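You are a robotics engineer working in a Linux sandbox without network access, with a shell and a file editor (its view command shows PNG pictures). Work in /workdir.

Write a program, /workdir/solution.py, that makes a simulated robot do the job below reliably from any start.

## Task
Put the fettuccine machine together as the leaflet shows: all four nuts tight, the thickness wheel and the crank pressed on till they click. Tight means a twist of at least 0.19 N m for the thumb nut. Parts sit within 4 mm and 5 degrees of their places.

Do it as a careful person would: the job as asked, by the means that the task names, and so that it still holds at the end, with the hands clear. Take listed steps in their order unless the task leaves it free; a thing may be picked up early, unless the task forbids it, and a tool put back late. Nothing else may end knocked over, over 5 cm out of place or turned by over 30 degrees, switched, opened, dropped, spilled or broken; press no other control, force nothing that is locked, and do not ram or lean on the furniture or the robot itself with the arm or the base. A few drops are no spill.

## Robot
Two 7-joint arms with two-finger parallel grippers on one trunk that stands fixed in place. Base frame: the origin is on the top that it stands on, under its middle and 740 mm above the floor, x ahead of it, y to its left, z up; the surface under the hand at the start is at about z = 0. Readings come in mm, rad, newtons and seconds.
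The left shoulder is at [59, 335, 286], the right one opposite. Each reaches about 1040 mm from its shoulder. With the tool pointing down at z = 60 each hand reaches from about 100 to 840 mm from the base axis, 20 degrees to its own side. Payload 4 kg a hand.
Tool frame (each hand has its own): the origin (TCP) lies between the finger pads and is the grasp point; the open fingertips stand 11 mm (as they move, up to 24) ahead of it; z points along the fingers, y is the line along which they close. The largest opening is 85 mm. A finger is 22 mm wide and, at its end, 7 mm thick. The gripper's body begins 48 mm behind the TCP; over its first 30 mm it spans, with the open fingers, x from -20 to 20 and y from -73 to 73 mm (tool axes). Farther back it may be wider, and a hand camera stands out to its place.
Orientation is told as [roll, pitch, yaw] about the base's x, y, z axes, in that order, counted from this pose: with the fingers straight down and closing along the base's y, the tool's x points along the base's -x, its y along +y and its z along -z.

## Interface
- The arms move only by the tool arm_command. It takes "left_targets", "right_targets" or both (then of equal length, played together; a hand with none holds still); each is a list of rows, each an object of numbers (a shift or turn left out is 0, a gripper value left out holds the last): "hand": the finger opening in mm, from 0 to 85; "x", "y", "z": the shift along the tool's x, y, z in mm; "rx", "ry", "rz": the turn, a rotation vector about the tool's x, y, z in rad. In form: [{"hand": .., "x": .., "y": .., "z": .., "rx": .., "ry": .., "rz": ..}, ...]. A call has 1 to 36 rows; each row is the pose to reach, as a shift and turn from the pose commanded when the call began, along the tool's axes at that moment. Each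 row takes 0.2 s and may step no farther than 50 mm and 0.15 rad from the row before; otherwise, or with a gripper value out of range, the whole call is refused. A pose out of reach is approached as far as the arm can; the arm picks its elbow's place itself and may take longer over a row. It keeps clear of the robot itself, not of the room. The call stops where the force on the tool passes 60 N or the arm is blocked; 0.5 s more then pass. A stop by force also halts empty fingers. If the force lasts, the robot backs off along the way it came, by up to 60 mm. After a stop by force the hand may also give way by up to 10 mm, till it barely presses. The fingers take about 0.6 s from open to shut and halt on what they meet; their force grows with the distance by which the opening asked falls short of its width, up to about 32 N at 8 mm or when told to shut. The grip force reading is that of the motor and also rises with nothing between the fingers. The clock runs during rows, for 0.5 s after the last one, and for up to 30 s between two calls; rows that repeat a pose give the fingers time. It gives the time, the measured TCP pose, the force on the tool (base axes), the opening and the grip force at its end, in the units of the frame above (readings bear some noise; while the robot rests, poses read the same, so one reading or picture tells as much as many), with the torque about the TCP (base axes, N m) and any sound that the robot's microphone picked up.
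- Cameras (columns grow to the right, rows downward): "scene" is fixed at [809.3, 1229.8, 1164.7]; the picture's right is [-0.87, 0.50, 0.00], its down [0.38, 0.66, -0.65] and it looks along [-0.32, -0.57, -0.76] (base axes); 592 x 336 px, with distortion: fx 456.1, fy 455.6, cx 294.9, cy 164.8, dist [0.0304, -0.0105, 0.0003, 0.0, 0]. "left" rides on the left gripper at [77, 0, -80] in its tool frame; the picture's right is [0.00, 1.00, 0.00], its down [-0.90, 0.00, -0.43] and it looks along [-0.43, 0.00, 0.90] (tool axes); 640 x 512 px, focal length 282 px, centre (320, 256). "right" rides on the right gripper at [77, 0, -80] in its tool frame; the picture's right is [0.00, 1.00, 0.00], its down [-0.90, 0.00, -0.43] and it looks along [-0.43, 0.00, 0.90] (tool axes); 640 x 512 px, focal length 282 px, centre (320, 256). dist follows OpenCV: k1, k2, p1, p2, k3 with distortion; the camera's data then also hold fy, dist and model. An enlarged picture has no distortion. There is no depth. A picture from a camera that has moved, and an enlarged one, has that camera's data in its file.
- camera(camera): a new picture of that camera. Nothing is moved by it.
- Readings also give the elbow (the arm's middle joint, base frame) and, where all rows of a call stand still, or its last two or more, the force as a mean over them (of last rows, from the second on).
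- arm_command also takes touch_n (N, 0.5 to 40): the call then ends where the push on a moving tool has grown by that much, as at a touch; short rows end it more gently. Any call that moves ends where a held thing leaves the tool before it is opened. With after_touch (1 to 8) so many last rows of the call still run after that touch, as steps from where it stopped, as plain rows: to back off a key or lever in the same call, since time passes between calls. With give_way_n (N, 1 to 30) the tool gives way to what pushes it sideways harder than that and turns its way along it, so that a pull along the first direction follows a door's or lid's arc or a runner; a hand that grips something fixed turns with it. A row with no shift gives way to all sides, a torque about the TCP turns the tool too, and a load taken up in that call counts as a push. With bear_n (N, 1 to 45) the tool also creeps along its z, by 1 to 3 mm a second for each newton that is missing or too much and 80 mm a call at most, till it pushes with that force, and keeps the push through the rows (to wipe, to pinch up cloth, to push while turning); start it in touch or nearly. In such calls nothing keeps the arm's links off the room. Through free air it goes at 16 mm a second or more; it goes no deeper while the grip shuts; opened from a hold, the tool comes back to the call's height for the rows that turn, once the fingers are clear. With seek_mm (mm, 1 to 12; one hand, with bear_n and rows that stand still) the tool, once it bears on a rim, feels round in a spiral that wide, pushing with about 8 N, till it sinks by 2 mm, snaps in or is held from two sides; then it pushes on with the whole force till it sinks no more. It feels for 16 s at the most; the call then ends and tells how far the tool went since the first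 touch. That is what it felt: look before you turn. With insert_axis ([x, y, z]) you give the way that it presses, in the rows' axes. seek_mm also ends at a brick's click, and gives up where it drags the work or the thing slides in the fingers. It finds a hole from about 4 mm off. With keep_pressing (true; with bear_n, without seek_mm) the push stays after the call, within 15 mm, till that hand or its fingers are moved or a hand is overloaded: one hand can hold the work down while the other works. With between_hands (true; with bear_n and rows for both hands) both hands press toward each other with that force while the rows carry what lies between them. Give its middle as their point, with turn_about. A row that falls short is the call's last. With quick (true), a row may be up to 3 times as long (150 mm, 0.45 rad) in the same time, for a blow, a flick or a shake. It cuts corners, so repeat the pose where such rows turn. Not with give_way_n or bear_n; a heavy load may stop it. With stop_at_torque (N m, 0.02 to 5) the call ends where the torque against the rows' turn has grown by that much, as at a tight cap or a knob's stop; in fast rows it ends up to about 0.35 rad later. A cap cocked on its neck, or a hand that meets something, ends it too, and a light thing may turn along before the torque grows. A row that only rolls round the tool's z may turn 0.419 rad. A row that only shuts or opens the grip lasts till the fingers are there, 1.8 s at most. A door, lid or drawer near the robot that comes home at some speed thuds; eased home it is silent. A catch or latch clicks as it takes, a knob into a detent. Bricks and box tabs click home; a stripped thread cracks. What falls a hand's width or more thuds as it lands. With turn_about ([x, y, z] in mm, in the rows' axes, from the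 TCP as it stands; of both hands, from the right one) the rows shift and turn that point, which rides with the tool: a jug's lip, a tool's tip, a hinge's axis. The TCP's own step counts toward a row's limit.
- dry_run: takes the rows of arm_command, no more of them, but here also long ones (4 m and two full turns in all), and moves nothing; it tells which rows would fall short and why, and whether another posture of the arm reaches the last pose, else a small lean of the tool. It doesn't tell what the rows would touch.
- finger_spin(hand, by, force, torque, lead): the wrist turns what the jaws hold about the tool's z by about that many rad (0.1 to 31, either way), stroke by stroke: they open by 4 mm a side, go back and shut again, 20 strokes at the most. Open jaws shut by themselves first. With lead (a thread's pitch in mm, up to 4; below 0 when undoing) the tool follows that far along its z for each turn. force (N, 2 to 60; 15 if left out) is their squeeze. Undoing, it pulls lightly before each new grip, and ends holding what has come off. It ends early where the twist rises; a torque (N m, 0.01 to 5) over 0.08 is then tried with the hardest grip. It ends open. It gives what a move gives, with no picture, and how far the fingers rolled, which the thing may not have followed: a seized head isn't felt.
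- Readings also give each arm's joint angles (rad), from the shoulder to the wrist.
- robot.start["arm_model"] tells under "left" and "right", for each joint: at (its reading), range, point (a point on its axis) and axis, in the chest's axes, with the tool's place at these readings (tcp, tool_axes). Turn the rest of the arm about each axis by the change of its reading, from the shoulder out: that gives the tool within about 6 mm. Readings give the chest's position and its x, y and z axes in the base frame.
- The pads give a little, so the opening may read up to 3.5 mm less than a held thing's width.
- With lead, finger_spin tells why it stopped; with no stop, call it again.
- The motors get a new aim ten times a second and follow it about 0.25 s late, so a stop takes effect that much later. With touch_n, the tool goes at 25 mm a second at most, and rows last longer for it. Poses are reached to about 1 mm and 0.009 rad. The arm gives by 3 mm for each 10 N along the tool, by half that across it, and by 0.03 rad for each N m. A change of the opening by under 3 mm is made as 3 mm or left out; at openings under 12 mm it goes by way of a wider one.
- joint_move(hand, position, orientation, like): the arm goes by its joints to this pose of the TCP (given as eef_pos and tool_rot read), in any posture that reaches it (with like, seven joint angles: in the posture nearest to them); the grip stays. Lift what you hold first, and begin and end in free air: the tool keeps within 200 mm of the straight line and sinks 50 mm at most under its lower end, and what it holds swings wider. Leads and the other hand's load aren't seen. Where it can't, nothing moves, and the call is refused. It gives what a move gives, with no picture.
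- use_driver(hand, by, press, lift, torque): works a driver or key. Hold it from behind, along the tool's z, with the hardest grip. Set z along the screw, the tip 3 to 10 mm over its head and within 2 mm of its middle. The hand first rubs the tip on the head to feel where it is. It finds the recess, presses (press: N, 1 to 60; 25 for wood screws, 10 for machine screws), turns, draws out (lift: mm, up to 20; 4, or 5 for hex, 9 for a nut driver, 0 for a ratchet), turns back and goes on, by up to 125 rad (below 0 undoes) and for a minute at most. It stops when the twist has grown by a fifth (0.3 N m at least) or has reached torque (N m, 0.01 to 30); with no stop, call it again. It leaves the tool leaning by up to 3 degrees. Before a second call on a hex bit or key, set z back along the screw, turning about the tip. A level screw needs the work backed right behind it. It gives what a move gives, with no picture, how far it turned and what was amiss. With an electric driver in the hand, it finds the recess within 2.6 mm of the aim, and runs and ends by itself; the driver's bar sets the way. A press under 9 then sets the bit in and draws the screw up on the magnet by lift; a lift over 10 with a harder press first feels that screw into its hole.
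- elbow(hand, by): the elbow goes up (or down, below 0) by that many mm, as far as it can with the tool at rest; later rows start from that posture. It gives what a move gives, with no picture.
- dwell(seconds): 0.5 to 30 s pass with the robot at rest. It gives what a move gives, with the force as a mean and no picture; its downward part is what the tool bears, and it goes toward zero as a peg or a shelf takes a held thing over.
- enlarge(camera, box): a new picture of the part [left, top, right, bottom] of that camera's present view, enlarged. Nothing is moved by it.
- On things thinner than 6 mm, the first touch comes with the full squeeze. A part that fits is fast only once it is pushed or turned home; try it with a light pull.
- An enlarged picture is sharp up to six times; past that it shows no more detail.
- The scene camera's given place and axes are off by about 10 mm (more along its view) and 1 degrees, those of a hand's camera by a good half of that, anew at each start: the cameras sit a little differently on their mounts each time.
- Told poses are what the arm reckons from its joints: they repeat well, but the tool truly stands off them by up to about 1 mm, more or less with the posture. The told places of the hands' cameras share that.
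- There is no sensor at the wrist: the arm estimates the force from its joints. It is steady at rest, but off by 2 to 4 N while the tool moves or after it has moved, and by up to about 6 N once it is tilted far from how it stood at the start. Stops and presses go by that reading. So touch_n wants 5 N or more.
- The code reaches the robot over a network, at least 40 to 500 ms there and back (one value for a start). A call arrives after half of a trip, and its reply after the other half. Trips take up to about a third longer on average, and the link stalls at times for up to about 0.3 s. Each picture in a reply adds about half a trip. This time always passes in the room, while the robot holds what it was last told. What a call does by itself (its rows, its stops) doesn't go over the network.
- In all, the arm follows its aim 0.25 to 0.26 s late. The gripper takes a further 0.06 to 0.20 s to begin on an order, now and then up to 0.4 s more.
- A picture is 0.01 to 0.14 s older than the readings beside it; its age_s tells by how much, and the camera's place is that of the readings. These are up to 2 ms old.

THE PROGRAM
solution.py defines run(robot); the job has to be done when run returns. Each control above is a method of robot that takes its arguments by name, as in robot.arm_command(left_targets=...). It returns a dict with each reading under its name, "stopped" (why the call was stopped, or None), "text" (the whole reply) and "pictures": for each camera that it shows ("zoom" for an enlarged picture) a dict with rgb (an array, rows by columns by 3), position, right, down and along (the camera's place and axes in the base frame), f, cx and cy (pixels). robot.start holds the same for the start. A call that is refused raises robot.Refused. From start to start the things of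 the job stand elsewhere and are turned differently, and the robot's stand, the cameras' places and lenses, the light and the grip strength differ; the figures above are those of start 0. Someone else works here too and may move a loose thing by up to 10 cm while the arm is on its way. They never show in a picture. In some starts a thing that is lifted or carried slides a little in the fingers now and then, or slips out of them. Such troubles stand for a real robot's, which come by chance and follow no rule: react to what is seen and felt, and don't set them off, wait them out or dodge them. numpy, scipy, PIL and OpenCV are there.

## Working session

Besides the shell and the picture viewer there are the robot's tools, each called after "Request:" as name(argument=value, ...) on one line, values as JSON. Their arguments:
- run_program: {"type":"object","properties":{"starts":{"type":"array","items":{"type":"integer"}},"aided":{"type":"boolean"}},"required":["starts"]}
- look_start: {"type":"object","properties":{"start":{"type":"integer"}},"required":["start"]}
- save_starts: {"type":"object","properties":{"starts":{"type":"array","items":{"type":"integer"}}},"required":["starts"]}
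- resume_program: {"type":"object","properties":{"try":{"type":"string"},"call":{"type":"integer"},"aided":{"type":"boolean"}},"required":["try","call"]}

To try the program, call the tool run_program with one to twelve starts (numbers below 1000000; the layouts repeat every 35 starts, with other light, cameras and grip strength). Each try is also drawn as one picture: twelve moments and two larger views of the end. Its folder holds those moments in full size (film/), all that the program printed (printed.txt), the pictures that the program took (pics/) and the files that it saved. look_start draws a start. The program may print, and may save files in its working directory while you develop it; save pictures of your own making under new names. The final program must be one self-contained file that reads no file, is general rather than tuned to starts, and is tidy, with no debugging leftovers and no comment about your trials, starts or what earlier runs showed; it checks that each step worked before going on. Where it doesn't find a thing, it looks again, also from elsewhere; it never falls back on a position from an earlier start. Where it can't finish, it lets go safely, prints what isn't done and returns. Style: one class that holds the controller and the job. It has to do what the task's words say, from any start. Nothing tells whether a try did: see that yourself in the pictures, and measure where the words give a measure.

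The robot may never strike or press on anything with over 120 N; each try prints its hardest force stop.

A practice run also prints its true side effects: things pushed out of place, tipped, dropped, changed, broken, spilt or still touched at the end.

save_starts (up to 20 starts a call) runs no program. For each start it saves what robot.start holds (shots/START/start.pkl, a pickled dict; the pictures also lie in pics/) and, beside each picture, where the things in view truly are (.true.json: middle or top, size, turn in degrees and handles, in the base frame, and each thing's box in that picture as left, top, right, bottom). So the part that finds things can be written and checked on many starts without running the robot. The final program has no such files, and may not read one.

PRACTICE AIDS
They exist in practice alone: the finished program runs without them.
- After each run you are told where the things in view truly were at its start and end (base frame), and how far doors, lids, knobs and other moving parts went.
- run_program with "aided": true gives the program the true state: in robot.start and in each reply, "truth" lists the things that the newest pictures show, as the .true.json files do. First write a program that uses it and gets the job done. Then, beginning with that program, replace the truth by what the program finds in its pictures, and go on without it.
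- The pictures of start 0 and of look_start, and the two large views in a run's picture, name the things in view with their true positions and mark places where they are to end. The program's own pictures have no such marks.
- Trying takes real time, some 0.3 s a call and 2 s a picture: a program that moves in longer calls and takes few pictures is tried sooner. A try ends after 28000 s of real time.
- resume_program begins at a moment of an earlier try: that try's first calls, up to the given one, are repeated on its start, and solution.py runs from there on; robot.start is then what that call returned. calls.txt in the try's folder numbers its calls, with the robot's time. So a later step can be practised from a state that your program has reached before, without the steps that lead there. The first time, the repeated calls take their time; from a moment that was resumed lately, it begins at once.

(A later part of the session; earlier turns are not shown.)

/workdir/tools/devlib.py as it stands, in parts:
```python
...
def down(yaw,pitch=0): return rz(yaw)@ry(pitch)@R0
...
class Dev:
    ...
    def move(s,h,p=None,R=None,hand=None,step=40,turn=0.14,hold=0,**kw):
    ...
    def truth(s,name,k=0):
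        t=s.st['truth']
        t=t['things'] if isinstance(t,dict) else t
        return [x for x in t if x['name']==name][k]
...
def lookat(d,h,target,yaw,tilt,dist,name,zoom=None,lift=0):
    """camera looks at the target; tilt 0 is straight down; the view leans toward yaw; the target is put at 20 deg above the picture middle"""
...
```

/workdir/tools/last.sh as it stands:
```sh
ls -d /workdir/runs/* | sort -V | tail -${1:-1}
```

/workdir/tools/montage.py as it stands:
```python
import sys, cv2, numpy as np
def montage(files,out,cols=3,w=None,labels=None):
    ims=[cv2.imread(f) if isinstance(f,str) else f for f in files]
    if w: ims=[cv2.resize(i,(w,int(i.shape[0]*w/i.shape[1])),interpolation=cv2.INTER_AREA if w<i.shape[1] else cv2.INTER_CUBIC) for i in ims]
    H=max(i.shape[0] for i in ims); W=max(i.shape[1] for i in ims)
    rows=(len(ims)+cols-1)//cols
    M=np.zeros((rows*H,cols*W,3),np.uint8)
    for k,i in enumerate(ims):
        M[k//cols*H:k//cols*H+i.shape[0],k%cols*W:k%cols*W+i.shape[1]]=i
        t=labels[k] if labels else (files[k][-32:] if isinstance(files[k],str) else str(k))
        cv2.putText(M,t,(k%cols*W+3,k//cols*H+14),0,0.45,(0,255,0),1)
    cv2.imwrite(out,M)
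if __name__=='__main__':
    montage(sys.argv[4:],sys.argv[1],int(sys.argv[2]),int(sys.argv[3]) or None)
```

View /workdir/tmp/m1.png

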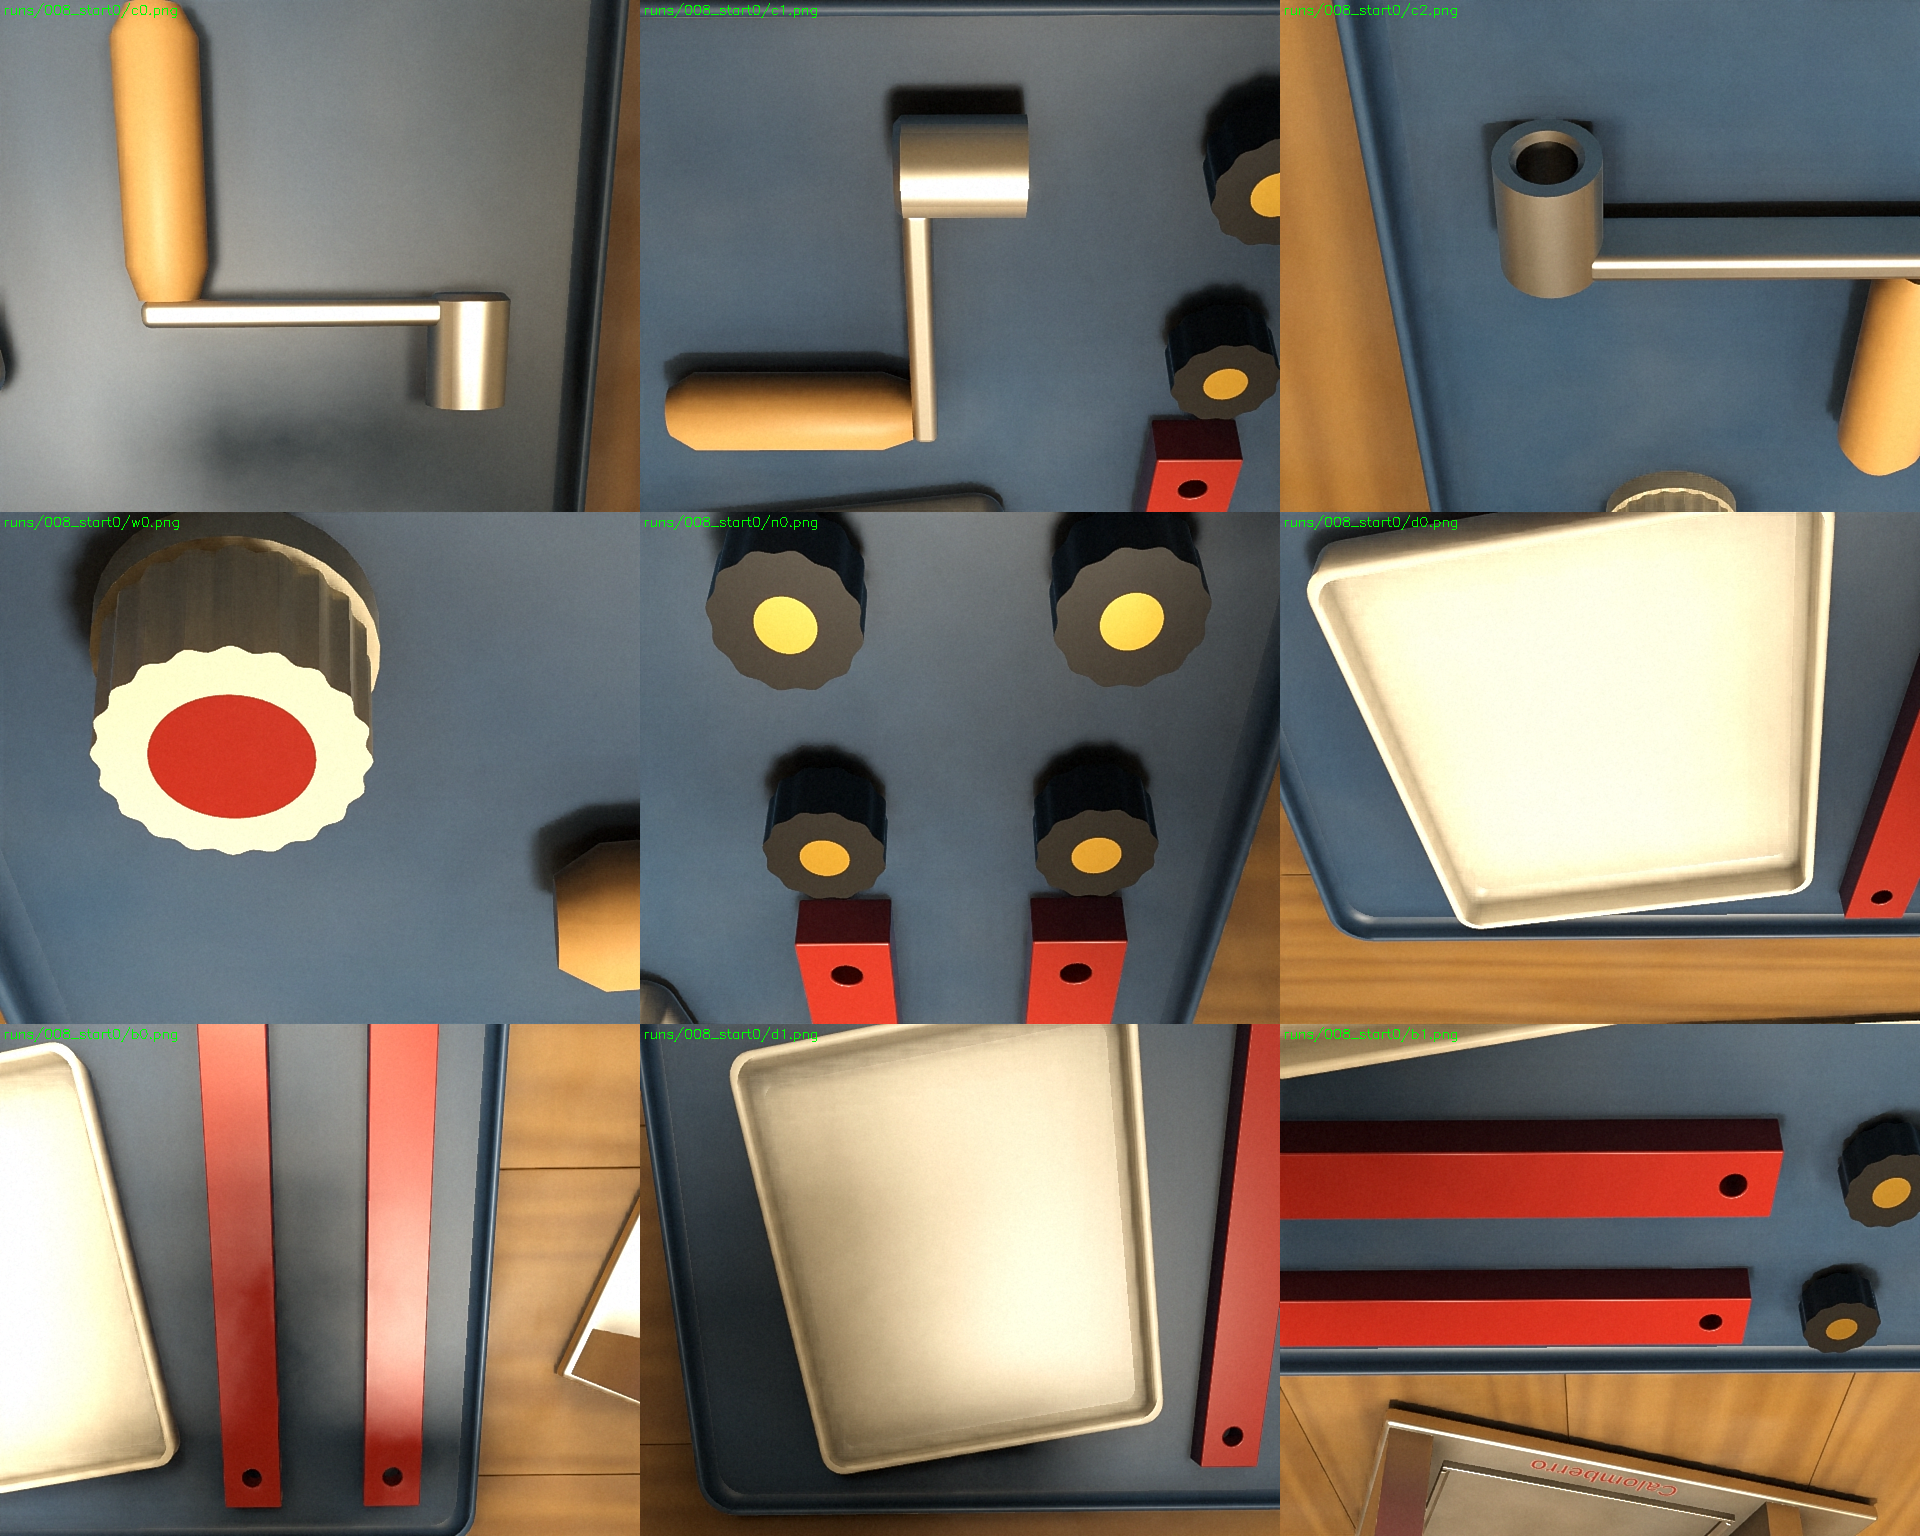

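View /workdir/tmp/m2.png

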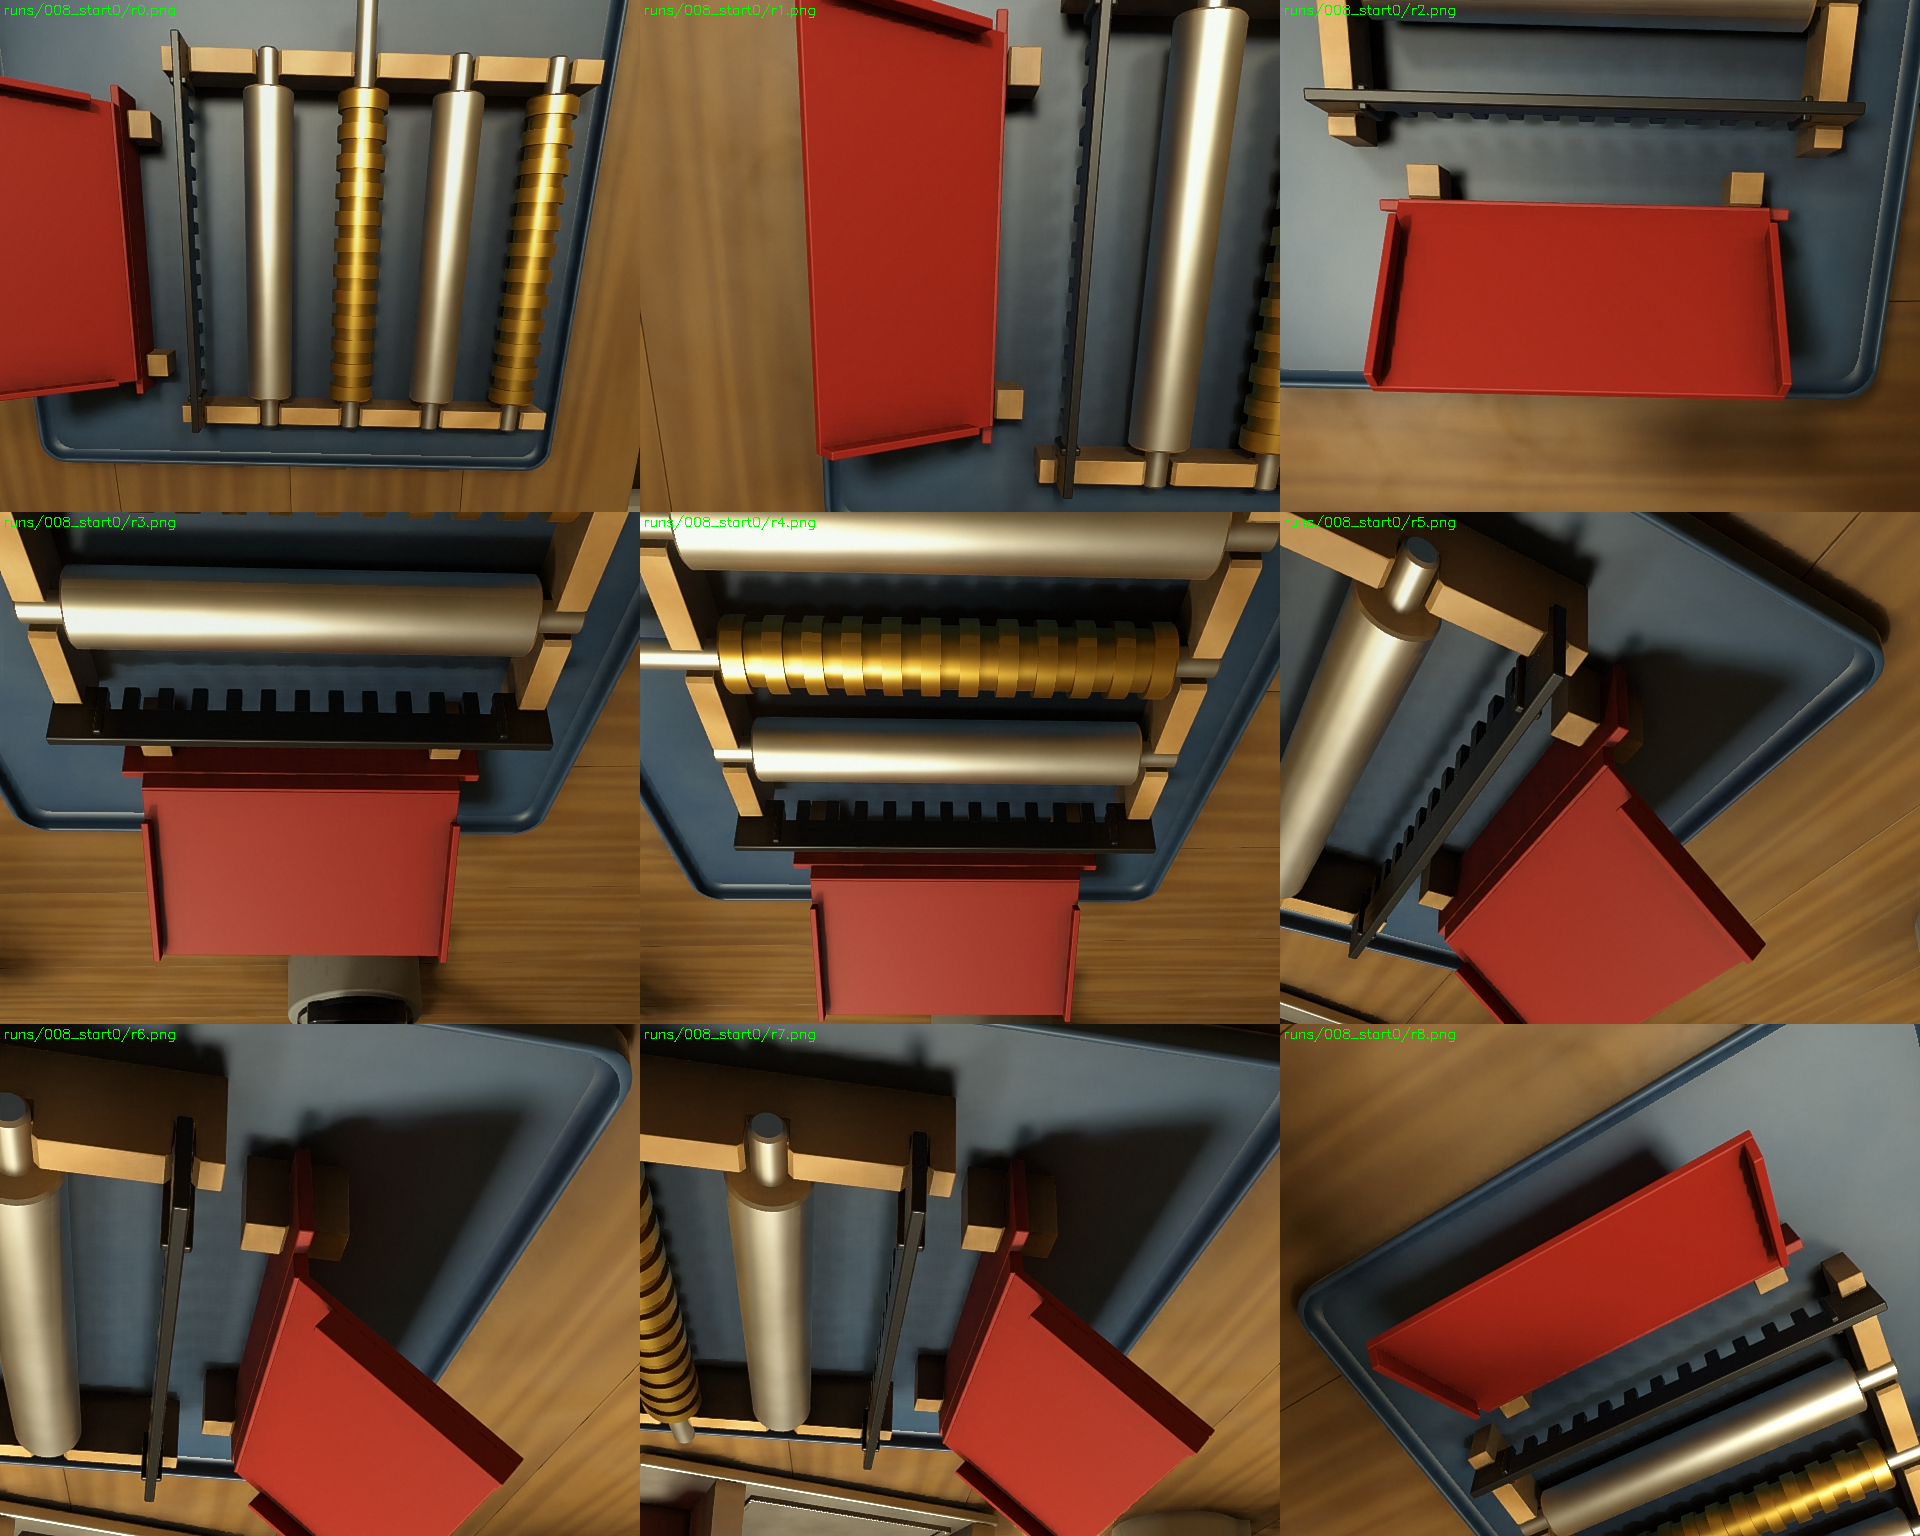

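```bash
cd /workdir; python3 - <<'E'
import json,pickle,numpy as np
ref=None
for s in range(35):
    th=json.load(open(f'/workdir/shots/{s}/pics/000_scene.true.json'))['things']
    g=lambda n:[t for t in th if t['name']==n]
    f=lambda t:'(%d,%d,%d y%d t%d)'%(*t['centre'],t['yaw'],t['tilt'])
    c=g('scraper comb')[0]; a=np.radians(c['yaw']-90); R=np.array([[np.cos(a),np.sin(a)],[-np.sin(a),np.cos(a)]])
    rel=lambda t:'%d,%d'%tuple(np.round(R@(np.array(t['centre'][:2])-c['centre'][:2])))
    print(s,'comb',f(c),'L',rel(g('long grooved roller')[0]),'S',rel(g('short grooved roller')[0]),'sm',[rel(t) for t in g('smooth roller')],'chute',rel(g('feed chute')[0]),f(g('feed chute')[0]),g('feed chute')[0]['foot_top_z'],'wheel',f(g('thickness wheel')[0]),'dish',f(g('flour dish')[0]),g('flour dish')[0]['foot_top_z'])
E
python3 tools/montage.py tmp/m1.png 2 900 $(for i in 13 21 32 34 27 28; do echo shots/$i/pics/000_scene.png; done)
```

```text
0 comb (290,31,32 y88 t0) L 87,11 S 181,-1 sm ['134,0', '40,-1'] chute -61,0 (229,33,51 y88 t2) [5.0, 97.0] wheel (457,767,14 y90 t0) dish (293,703,13 y99 t0) [4.0, 22.0]
1 comb (271,16,32 y84 t0) L 87,10 S 181,-2 sm ['134,-1', '40,-1'] chute -60,0 (211,22,51 y84 t2) [5.0, 97.0] wheel (278,839,10 y-96 t0) dish (290,722,13 y90 t0) [4.0, 22.0]
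2 comb (279,7,32 y92 t0) L 87,11 S 181,-1 sm ['134,-1', '40,0'] chute -60,0 (219,5,51 y92 t2) [5.0, 97.0] wheel (386,839,10 y82 t0) dish (290,722,13 y90 t0) [4.0, 22.0]
3 comb (295,13,32 y90 t0) L 87,12 S 181,1 sm ['134,1', '40,0'] chute -61,0 (234,13,51 y90 t2) [5.0, 97.0] wheel (440,770,14 y34 t0) dish (290,722,13 y90 t0) [4.0, 22.0]
4 comb (254,-24,32 y81 t0) L 87,12 S 181,0 sm ['134,0', '39,0'] chute -61,0 (194,-15,51 y81 t2) [5.0, 97.0] wheel (366,726,14 y-11 t0) dish (240,672,13 y90 t0) [4.0, 22.0]
5 comb (275,10,32 y81 t0) L 87,12 S 181,-1 sm ['134,0', '39,0'] chute -61,0 (215,20,51 y81 t2) [5.0, 97.0] wheel (438,788,14 y-138 t0) dish (294,722,13 y89 t0) [4.0, 22.0]
6 comb (188,-75,32 y90 t0) L 87,11 S 181,-1 sm ['134,-1', '40,-1'] chute -61,0 (127,-75,51 y90 t2) [5.0, 97.0] wheel (377,688,14 y-84 t0) dish (190,622,13 y90 t0) [4.0, 22.0]
7 comb (250,-20,32 y82 t0) L 86,12 S 181,1 sm ['133,1', '39,0'] chute -62,-1 (189,-12,51 y82 t2) [5.0, 97.0] wheel (420,715,14 y90 t0) dish (247,650,13 y-174 t0) [4.0, 22.0]
8 comb (272,25,32 y89 t0) L 87,12 S 181,-1 sm ['134,-1', '40,0'] chute -61,0 (211,26,51 y89 t2) [5.0, 97.0] wheel (494,833,10 y127 t0) dish (290,722,13 y90 t0) [4.0, 22.0]
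9 comb (277,6,32 y83 t0) L 87,11 S 181,-1 sm ['134,-1', '40,0'] chute -60,0 (217,13,51 y83 t2) [5.0, 97.0] wheel (334,834,10 y-72 t0) dish (272,696,13 y-88 t0) [4.0, 22.0]
10 comb (186,6,32 y83 t0) L 87,12 S 181,0 sm ['134,0', '40,0'] chute -60,0 (126,13,51 y83 t2) [5.0, 97.0] wheel (370,765,14 y90 t0) dish (179,712,13 y-172 t0) [4.0, 22.0]
11 comb (202,-37,32 y92 t0) L 87,11 S 181,-1 sm ['134,-1', '40,0'] chute -61,1 (141,-38,51 y92 t2) [5.0, 97.0] wheel (305,738,14 y74 t0) dish (190,672,13 y90 t0) [4.0, 22.0]
12 comb (291,16,32 y91 t0) L 87,11 S 181,-1 sm ['134,0', '40,0'] chute -61,1 (230,16,51 y91 t2) [5.0, 97.0] wheel (445,869,10 y-36 t0) dish (276,726,13 y-94 t0) [4.0, 22.0]
13 comb (296,28,32 y91 t4) L 85,13 S 180,1 sm ['133,1', '39,0'] chute -36,55 (259,82,30 y-86 t29) [-23.0, 84.0] wheel (375,834,10 y123 t0) dish (290,722,13 y90 t0) [4.0, 22.0]
14 comb (197,12,32 y88 t0) L 87,13 S 181,2 sm ['134,2', '40,0'] chute -61,0 (136,14,51 y88 t2) [5.0, 97.0] wheel (279,839,10 y86 t0) dish (190,722,13 y90 t0) [4.0, 22.0]
15 comb (300,33,32 y76 t0) L 87,11 S 181,0 sm ['134,-1', '40,0'] chute -61,-1 (241,47,51 y76 t2) [5.0, 97.0] wheel (484,779,14 y102 t0) dish (290,722,13 y90 t0) [4.0, 22.0]
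16 comb (301,13,32 y98 t0) L 86,11 S 181,-1 sm ['134,-2', '39,0'] chute -61,0 (241,5,51 y98 t2) [5.0, 97.0] wheel (439,832,10 y120 t0) dish (290,722,13 y90 t0) [4.0, 22.0]
17 comb (274,7,32 y90 t0) L 87,12 S 181,0 sm ['134,0', '40,0'] chute -61,0 (213,7,51 y90 t2) [5.0, 97.0] wheel (393,775,14 y-173 t0) dish (287,723,13 y91 t0) [4.0, 22.0]
18 comb (292,27,32 y81 t0) L 86,11 S 181,-2 sm ['134,-1', '40,-1'] chute -61,0 (232,37,51 y81 t2) [5.0, 97.0] wheel (407,775,14 y46 t0) dish (290,722,13 y90 t0) [4.0, 22.0]
19 comb (271,28,32 y92 t0) L 86,12 S 180,1 sm ['134,0', '40,0'] chute -61,-1 (210,25,51 y92 t2) [5.0, 97.0] wheel (511,830,10 y156 t0) dish (290,722,13 y90 t0) [4.0, 22.0]
20 comb (239,-34,32 y78 t0) L 87,12 S 181,1 sm ['134,0', '40,0'] chute -60,0 (180,-21,51 y78 t2) [5.0, 97.0] wheel (388,718,14 y53 t0) dish (240,671,13 y89 t0) [4.0, 22.0]
21 comb (235,-35,32 y84 t0) L 86,11 S 181,0 sm ['134,0', '39,0'] chute -61,69 (182,40,51 y84 t3) [2.0, 100.0] wheel (385,721,14 y-106 t0) dish (240,672,13 y90 t0) [4.0, 22.0]
22 comb (201,-38,32 y83 t0) L 86,12 S 180,1 sm ['134,0', '39,1'] chute -61,0 (140,-31,51 y83 t2) [5.0, 97.0] wheel (325,733,14 y58 t0) dish (190,672,13 y90 t0) [4.0, 22.0]
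23 comb (283,9,32 y76 t0) L 87,12 S 181,2 sm ['134,1', '40,1'] chute -61,-1 (224,23,51 y76 t2) [5.0, 97.0] wheel (470,765,14 y90 t0) dish (290,722,13 y90 t0) [4.0, 22.0]
24 comb (186,37,32 y83 t0) L 86,12 S 180,0 sm ['134,0', '39,0'] chute -61,0 (125,44,51 y83 t2) [5.0, 97.0] wheel (391,837,10 y88 t0) dish (190,722,13 y90 t0) [4.0, 22.0]
25 comb (280,8,32 y87 t0) L 88,12 S 181,0 sm ['134,0', '40,0'] chute -60,0 (220,11,51 y87 t2) [5.0, 97.0] wheel (443,790,14 y-5 t0) dish (290,722,13 y90 t0) [4.0, 22.0]
26 comb (199,-70,32 y90 t0) L 87,11 S 181,0 sm ['134,0', '40,0'] chute -61,0 (138,-70,51 y90 t2) [5.0, 97.0] wheel (333,672,14 y-125 t0) dish (190,622,13 y90 t0) [4.0, 22.0]
27 comb (255,-42,32 y79 t0) L 87,12 S 181,2 sm ['134,1', '40,1'] chute -61,-1 (195,-31,51 y79 t2) [5.0, 97.0] wheel (344,726,14 y-163 t0) dish (240,672,13 y90 t0) [4.0, 22.0]
28 comb (288,7,32 y90 t0) L 87,12 S 181,1 sm ['134,1', '40,0'] chute -60,-1 (228,6,51 y90 t2) [5.0, 97.0] wheel (404,838,10 y-102 t0) dish (290,722,13 y90 t0) [4.0, 22.0]
29 comb (277,25,32 y89 t0) L 88,11 S 181,-2 sm ['134,-2', '40,0'] chute -60,0 (217,26,51 y89 t2) [5.0, 97.0] wheel (321,840,10 y133 t0) dish (290,722,13 y90 t0) [4.0, 22.0]
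30 comb (177,-34,32 y92 t0) L 87,12 S 181,2 sm ['134,1', '40,1'] chute -60,-1 (117,-37,51 y92 t2) [5.0, 97.0] wheel (203,788,10 y-62 t0) dish (190,672,13 y90 t0) [4.0, 22.0]
31 comb (277,36,32 y85 t0) L 86,12 S 181,1 sm ['133,1', '40,0'] chute -61,0 (216,41,51 y85 t2) [5.0, 97.0] wheel (433,789,14 y121 t0) dish (290,722,13 y90 t0) [4.0, 22.0]
32 comb (287,15,32 y81 t0) L 87,12 S 180,-1 sm ['134,0', '39,0'] chute -110,-19 (175,14,6 y82 t58) [-43.0, 54.0] wheel (272,837,10 y2 t0) dish (290,722,13 y90 t0) [4.0, 22.0]
33 comb (294,11,32 y89 t0) L 87,12 S 181,-1 sm ['134,-1', '40,0'] chute -61,1 (233,13,51 y89 t2) [5.0, 97.0] wheel (440,789,14 y141 t0) dish (290,722,13 y90 t0) [4.0, 22.0]
34 comb (253,-34,32 y88 t0) L 87,12 S 181,1 sm ['134,1', '40,0'] chute -62,43 (193,11,50 y88 t3) [2.0, 98.0] wheel (364,717,14 y107 t0) dish (240,672,13 y90 t0) [4.0, 22.0]
```

View /workdir/tmp/m1.png

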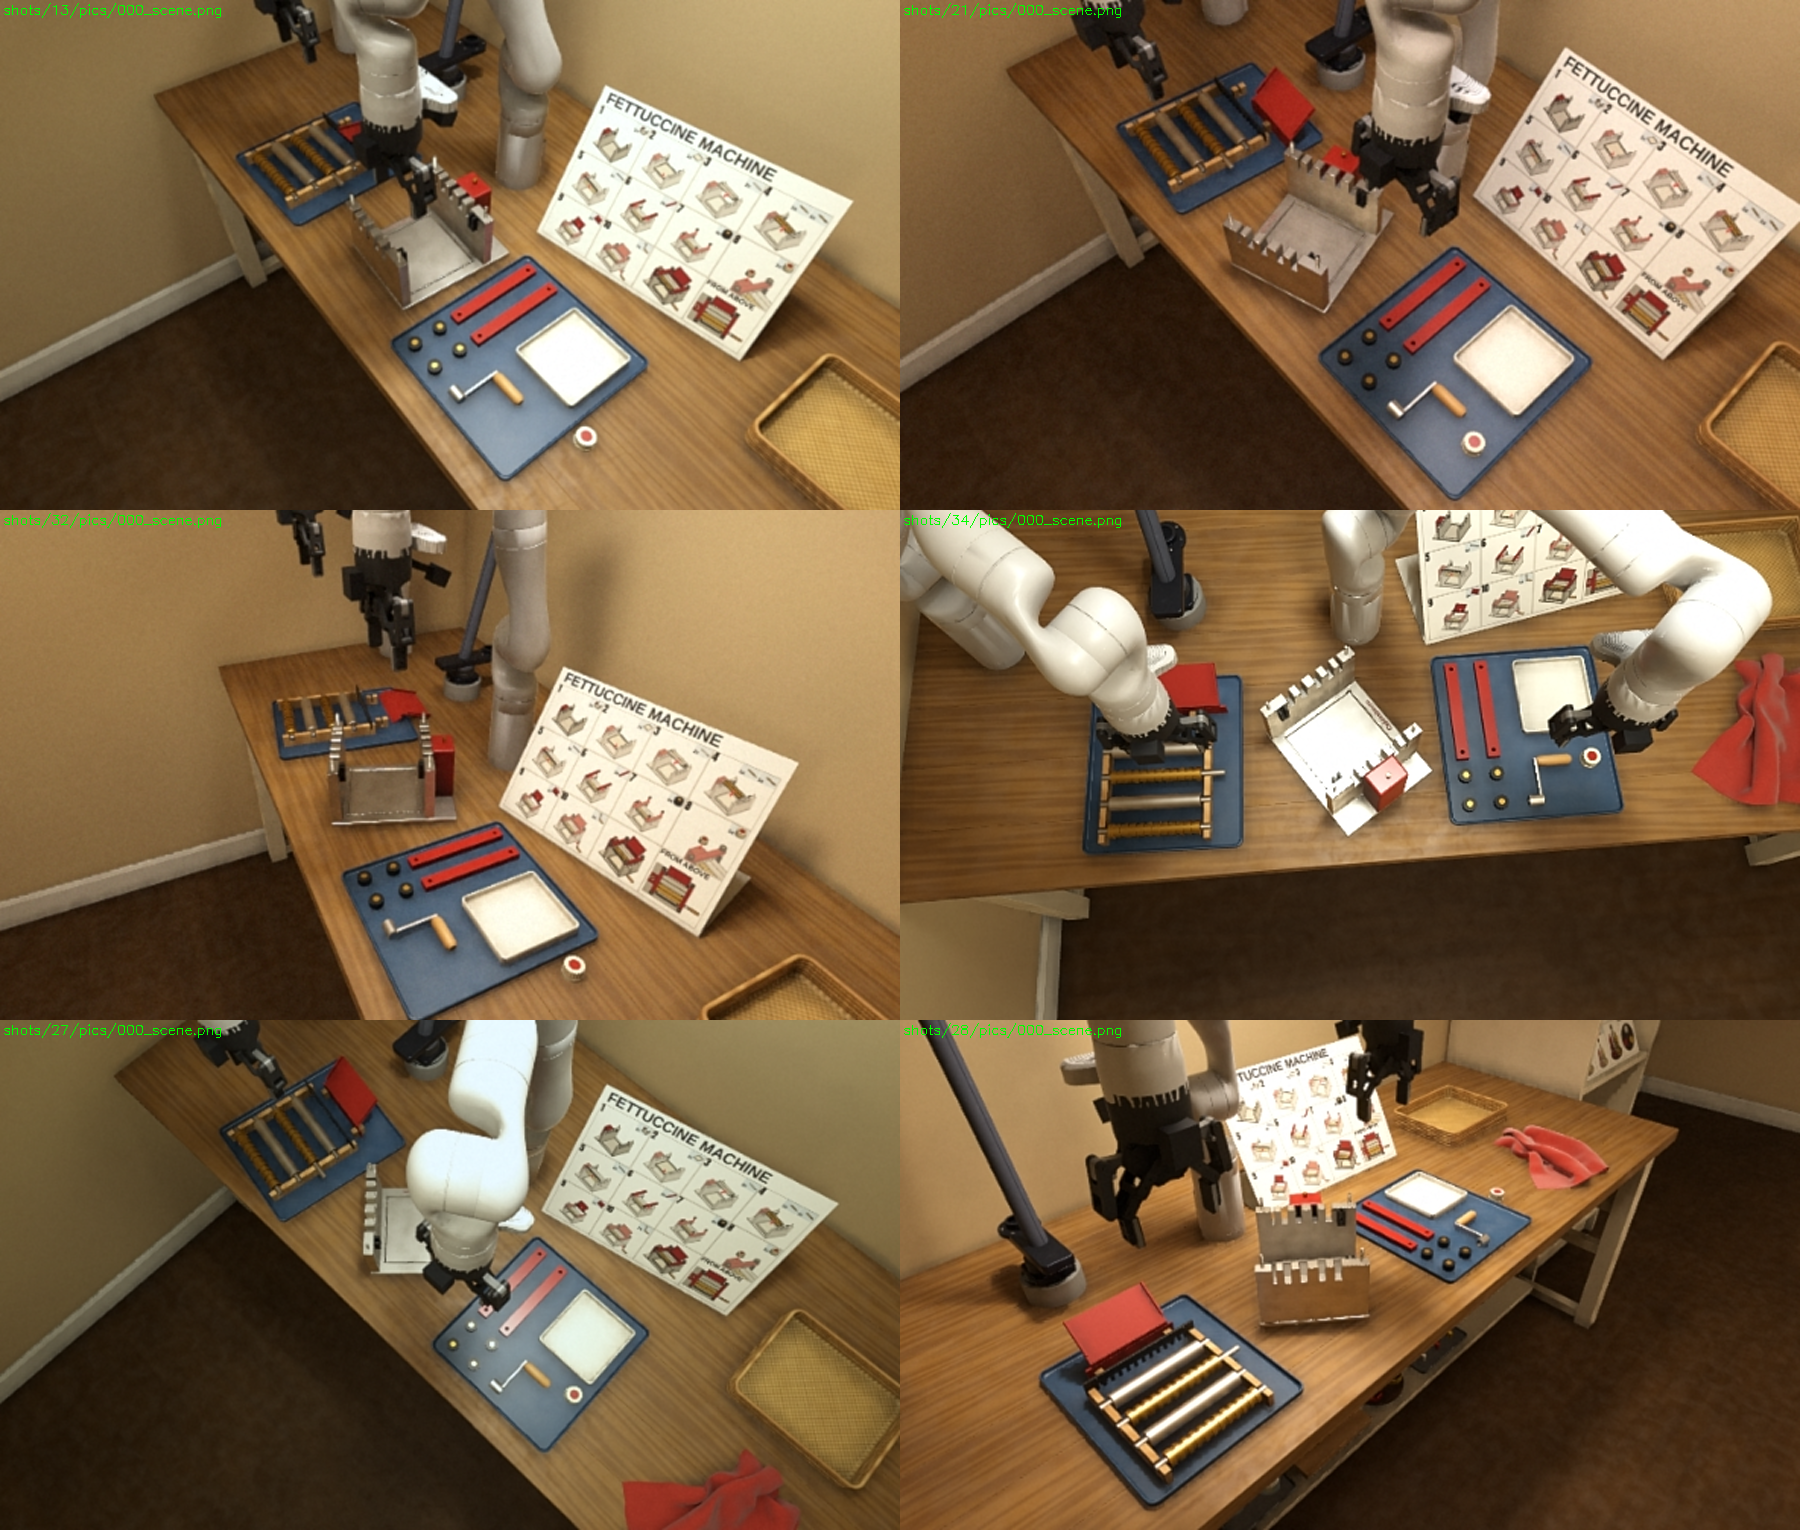

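```bash
cd /workdir; cat > tmp/body.py <<'E'
def run(robot):
    d=Dev(robot)
    c=d.truth('feed chute')['centre']; c[2]=30
    d.move('right',[380,0,300],down(-90*D))
    lookat(d,'right',c,-90*D,0*D,300,'r0',zoom=2.,lift=20)
    lookat(d,'right',c,-90*D,35*D,300,'r1',zoom=2.3,lift=15)
    lookat(d,'right',c,-180*D,30*D,300,'r2',zoom=2.3,lift=15)
E
cat tools/devlib.py tmp/body.py > solution.py
```

```text
(no output)
```

Request:
run_program(starts=[13,32,21], aided=true)

```text
start 13: the program ran to its end; ended at 10 s after 7 calls; force stops 0; side effects: none; picture: runs/009_start13/film.png
truly, at the start (base frame, mm): pasta machine frame middle [332.0, 386.0, 75.0], turned -4.0 degrees; long grooved roller middle [381.0, 42.0, 24.0], turned 180.0 degrees; short grooved roller middle [476.0, 32.0, 24.0], turned 179.0 degrees; smooth roller middle [429.0, 31.0, 24.0], turned 179.0 degrees; smooth roller middle [335.0, 29.0, 24.0], turned 179.0 degrees; scraper comb middle [296.0, 28.0, 32.0], turned 91.0 degrees; feed chute middle [259.0, 82.0, 30.0], turned -86.0 degrees; flour dish middle [290.0, 722.0, 13.0], turned 90.0 degrees; bearing bar middle [307.0, 545.0, 11.0], turned 90.0 degrees; bearing bar middle [307.0, 600.0, 11.0], turned 90.0 degrees; thumb nut middle [430.0, 545.0, 13.0], turned 90.0 degrees; thumb nut middle [430.0, 600.0, 13.0], turned 90.0 degrees; thumb nut middle [482.0, 545.0, 13.0], turned 90.0 degrees; thumb nut middle [482.0, 600.0, 13.0], turned 90.0 degrees; thickness wheel middle [375.0, 834.0, 10.0], turned 123.0 degrees; hand crank middle [448.0, 690.0, 14.0], turned 180.0 degrees
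truly, at the end (base frame, mm): pasta machine frame middle [332.0, 386.0, 75.0], turned -4.0 degrees; long grooved roller middle [381.0, 42.0, 24.0], turned 180.0 degrees; short grooved roller middle [476.0, 32.0, 24.0], turned 179.0 degrees; smooth roller middle [429.0, 31.0, 24.0], turned 179.0 degrees; smooth roller middle [335.0, 29.0, 24.0], turned 179.0 degrees; scraper comb middle [296.0, 28.0, 32.0], turned 91.0 degrees; feed chute middle [259.0, 82.0, 30.0], turned -86.0 degrees; flour dish middle [290.0, 722.0, 13.0], turned 90.0 degrees; bearing bar middle [307.0, 545.0, 11.0], turned 90.0 degrees; bearing bar middle [307.0, 600.0, 11.0], turned 90.0 degrees; thumb nut middle [430.0, 545.0, 13.0], turned 90.0 degrees; thumb nut middle [430.0, 600.0, 13.0], turned 90.0 degrees; thumb nut middle [482.0, 545.0, 13.0], turned 90.0 degrees; thumb nut middle [482.0, 600.0, 13.0], turned 90.0 degrees; thickness wheel middle [375.0, 834.0, 10.0], turned 123.0 degrees; hand crank middle [448.0, 690.0, 14.0], turned 180.0 degrees
move right [380.   0. 300.] err [0.5 0.1 0.5] [ 0.29 -0.   -0.13] F [0.4, 0.9, -0.3] w 85.2 q [1.045, 0.377, 0.374, 1.429, -0.141, 1.36, 0.902] None []
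move right [259.  13. 243.] err [-0.8 -0.7 -0.5] [-0.14 -0.    0.33] F [0.3, -1.1, 0.0] w 85.2 q [1.227, 0.22, 0.272, 1.838, -0.131, 1.019, 0.677] None []
move right [259.  150.8 234.9] err [ 0.7  0.3 -0.4] [0.01 0.1  0.06] F [-0.7, 0.9, -0.5] w 85.2 q [1.353, 0.901, 0.295, 0.784, -0.052, 1.871, 0.447] None []
move right [309.7  82.  240.2] err [ 0.2 -0.6  0.5] [ 0.11  0.01 -0.36] F [0.1, 2.0, -0.7] w 85.2 q [1.169, 0.651, 0.574, 1.288, -0.539, 1.583, -0.578] None []

start 32: the program ran to its end; ended at 12 s after 7 calls; force stops 0; side effects: none; picture: runs/009_start32/film.png
truly, at the start (base frame, mm): pasta machine frame middle [343.0, 340.0, 75.0], turned -21.0 degrees; long grooved roller middle [375.0, 13.0, 24.0], turned 166.0 degrees; short grooved roller middle [465.0, -14.0, 24.0], turned 166.0 degrees; smooth roller middle [419.0, -6.0, 24.0], turned 166.0 degrees; smooth roller middle [326.0, 9.0, 24.0], turned 166.0 degrees; scraper comb middle [287.0, 15.0, 32.0], turned 81.0 degrees; feed chute middle [175.0, 14.0, 6.0], turned 82.0 degrees; flour dish middle [290.0, 722.0, 13.0], turned 90.0 degrees; bearing bar middle [307.0, 545.0, 11.0], turned 90.0 degrees; bearing bar middle [307.0, 600.0, 11.0], turned 90.0 degrees; thumb nut middle [430.0, 545.0, 13.0], turned 90.0 degrees; thumb nut middle [430.0, 600.0, 13.0], turned 90.0 degrees; thumb nut middle [482.0, 545.0, 13.0], turned 90.0 degrees; thumb nut middle [482.0, 600.0, 13.0], turned 90.0 degrees; thickness wheel middle [272.0, 837.0, 10.0], turned 2.0 degrees; hand crank middle [448.0, 690.0, 14.0], turned 180.0 degrees
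truly, at the end (base frame, mm): pasta machine frame middle [343.0, 340.0, 75.0], turned -21.0 degrees; long grooved roller middle [375.0, 13.0, 24.0], turned 166.0 degrees; short grooved roller middle [465.0, -14.0, 24.0], turned 166.0 degrees; smooth roller middle [419.0, -6.0, 24.0], turned 166.0 degrees; smooth roller middle [326.0, 9.0, 24.0], turned 166.0 degrees; scraper comb middle [287.0, 15.0, 32.0], turned 81.0 degrees; feed chute middle [175.0, 14.0, 6.0], turned 82.0 degrees; flour dish middle [290.0, 722.0, 13.0], turned 90.0 degrees; bearing bar middle [307.0, 545.0, 11.0], turned 90.0 degrees; bearing bar middle [307.0, 600.0, 11.0], turned 90.0 degrees; thumb nut middle [430.0, 545.0, 13.0], turned 90.0 degrees; thumb nut middle [430.0, 600.0, 13.0], turned 90.0 degrees; thumb nut middle [482.0, 545.0, 13.0], turned 90.0 degrees; thumb nut middle [482.0, 600.0, 13.0], turned 90.0 degrees; thickness wheel middle [272.0, 837.0, 10.0], turned 2.0 degrees; hand crank middle [448.0, 690.0, 14.0], turned 180.0 degrees
move right [380.   0. 300.] err [ 0.5 -0.4 -0.1] [ 0.11 -0.11 -0.18] F [0.9, -0.2, 1.1] w 85.1 q [0.998, 0.374, 0.3, 1.429, -0.112, 1.354, 0.873] None []
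move right [175. -55. 243.] err [-0.7 -0.9  0.2] [0.03 0.   0.27] F [1.1, 0.4, 0.3] w 85.1 q [1.23, -0.01, 0.103, 2.098, -0.049, 0.969, 0.473] None []
move right [175.   82.8 234.9] err [-0.   0.6  0.3] [-0.05  0.1   0.17] F [-0.2, -1.7, 1.0] w 85.1 q [1.419, 0.656, 0.112, 1.248, 0.038, 1.656, 0.253] None []
move right [225.7  14.  240.2] err [ 0.3 -0.4 -0.3] [-0.27 -0.05 -0.63] F [0.0, 0.6, 0.9] w 85.1 q [1.218, 0.398, 0.443, 1.676, -0.414, 1.375, -0.66] None []

start 21: the program ran to its end; ended at 11 s after 7 calls; force stops 0; side effects: none; picture: runs/009_start21/film.png
truly, at the start (base frame, mm): pasta machine frame middle [318.0, 288.0, 75.0], turned 17.0 degrees; long grooved roller middle [322.0, -33.0, 24.0], turned 173.0 degrees; short grooved roller middle [415.0, -54.0, 24.0], turned 172.0 degrees; smooth roller middle [368.0, -49.0, 24.0], turned 172.0 degrees; smooth roller middle [274.0, -39.0, 24.0], turned 172.0 degrees; scraper comb middle [235.0, -35.0, 32.0], turned 84.0 degrees; feed chute middle [182.0, 40.0, 51.0], turned 84.0 degrees; flour dish middle [240.0, 672.0, 13.0], turned 90.0 degrees; bearing bar middle [257.0, 495.0, 11.0], turned 90.0 degrees; bearing bar middle [257.0, 550.0, 11.0], turned 90.0 degrees; thumb nut middle [380.0, 495.0, 13.0], turned 90.0 degrees; thumb nut middle [380.0, 550.0, 13.0], turned 90.0 degrees; thumb nut middle [432.0, 495.0, 13.0], turned 90.0 degrees; thumb nut middle [432.0, 550.0, 13.0], turned 90.0 degrees; thickness wheel middle [385.0, 721.0, 14.0], turned -106.0 degrees; hand crank middle [398.0, 640.0, 14.0], turned 180.0 degrees
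truly, at the end (base frame, mm): pasta machine frame middle [318.0, 288.0, 75.0], turned 17.0 degrees; long grooved roller middle [322.0, -33.0, 24.0], turned 173.0 degrees; short grooved roller middle [415.0, -54.0, 24.0], turned 172.0 degrees; smooth roller middle [368.0, -49.0, 24.0], turned 172.0 degrees; smooth roller middle [274.0, -39.0, 24.0], turned 172.0 degrees; scraper comb middle [235.0, -35.0, 32.0], turned 84.0 degrees; feed chute middle [182.0, 40.0, 51.0], turned 84.0 degrees; flour dish middle [240.0, 672.0, 13.0], turned 90.0 degrees; bearing bar middle [257.0, 495.0, 11.0], turned 90.0 degrees; bearing bar middle [257.0, 550.0, 11.0], turned 90.0 degrees; thumb nut middle [380.0, 495.0, 13.0], turned 90.0 degrees; thumb nut middle [380.0, 550.0, 13.0], turned 90.0 degrees; thumb nut middle [432.0, 495.0, 13.0], turned 90.0 degrees; thumb nut middle [432.0, 550.0, 13.0], turned 90.0 degrees; thickness wheel middle [385.0, 721.0, 14.0], turned -106.0 degrees; hand crank middle [398.0, 640.0, 14.0], turned 180.0 degrees
move right [380.   0. 300.] err [ 0.3  0.1 -0.7] [ 0.29  0.11 -0.18] F [0.6, 2.4, -1.4] w 85.2 q [1.019, 0.375, 0.333, 1.431, -0.127, 1.354, 0.887] None []
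move right [182. -29. 243.] err [-0.6 -1.4  0.6] [-0.37 -0.17  0.37] F [-1.4, 1.6, -0.2] w 85.2 q [1.288, 0.052, 0.147, 2.032, -0.049, 0.977, 0.461] None []
move right [182.  108.8 234.9] err [ 0.5  0.6 -0.5] [-0.05  0.1  -0.23] F [0.0, 2.5, -0.1] w 85.2 q [1.443, 0.724, 0.183, 1.126, -0.005, 1.714, 0.286] None []
move right [232.7  40.  240.2] err [ 0.5 -0.   0.1] [ 0.    0.18 -0.26] F [0.5, 2.1, 0.2] w 85.2 q [1.274, 0.463, 0.524, 1.593, -0.469, 1.422, -0.637] None []
```

```bash
cd /workdir; python3 tools/montage.py tmp/m1.png 3 560 $(for r in $(tools/last.sh 3); do echo $r/r0.png $r/r1.png $r/r2.png; done)
```

```text
(no output)
```

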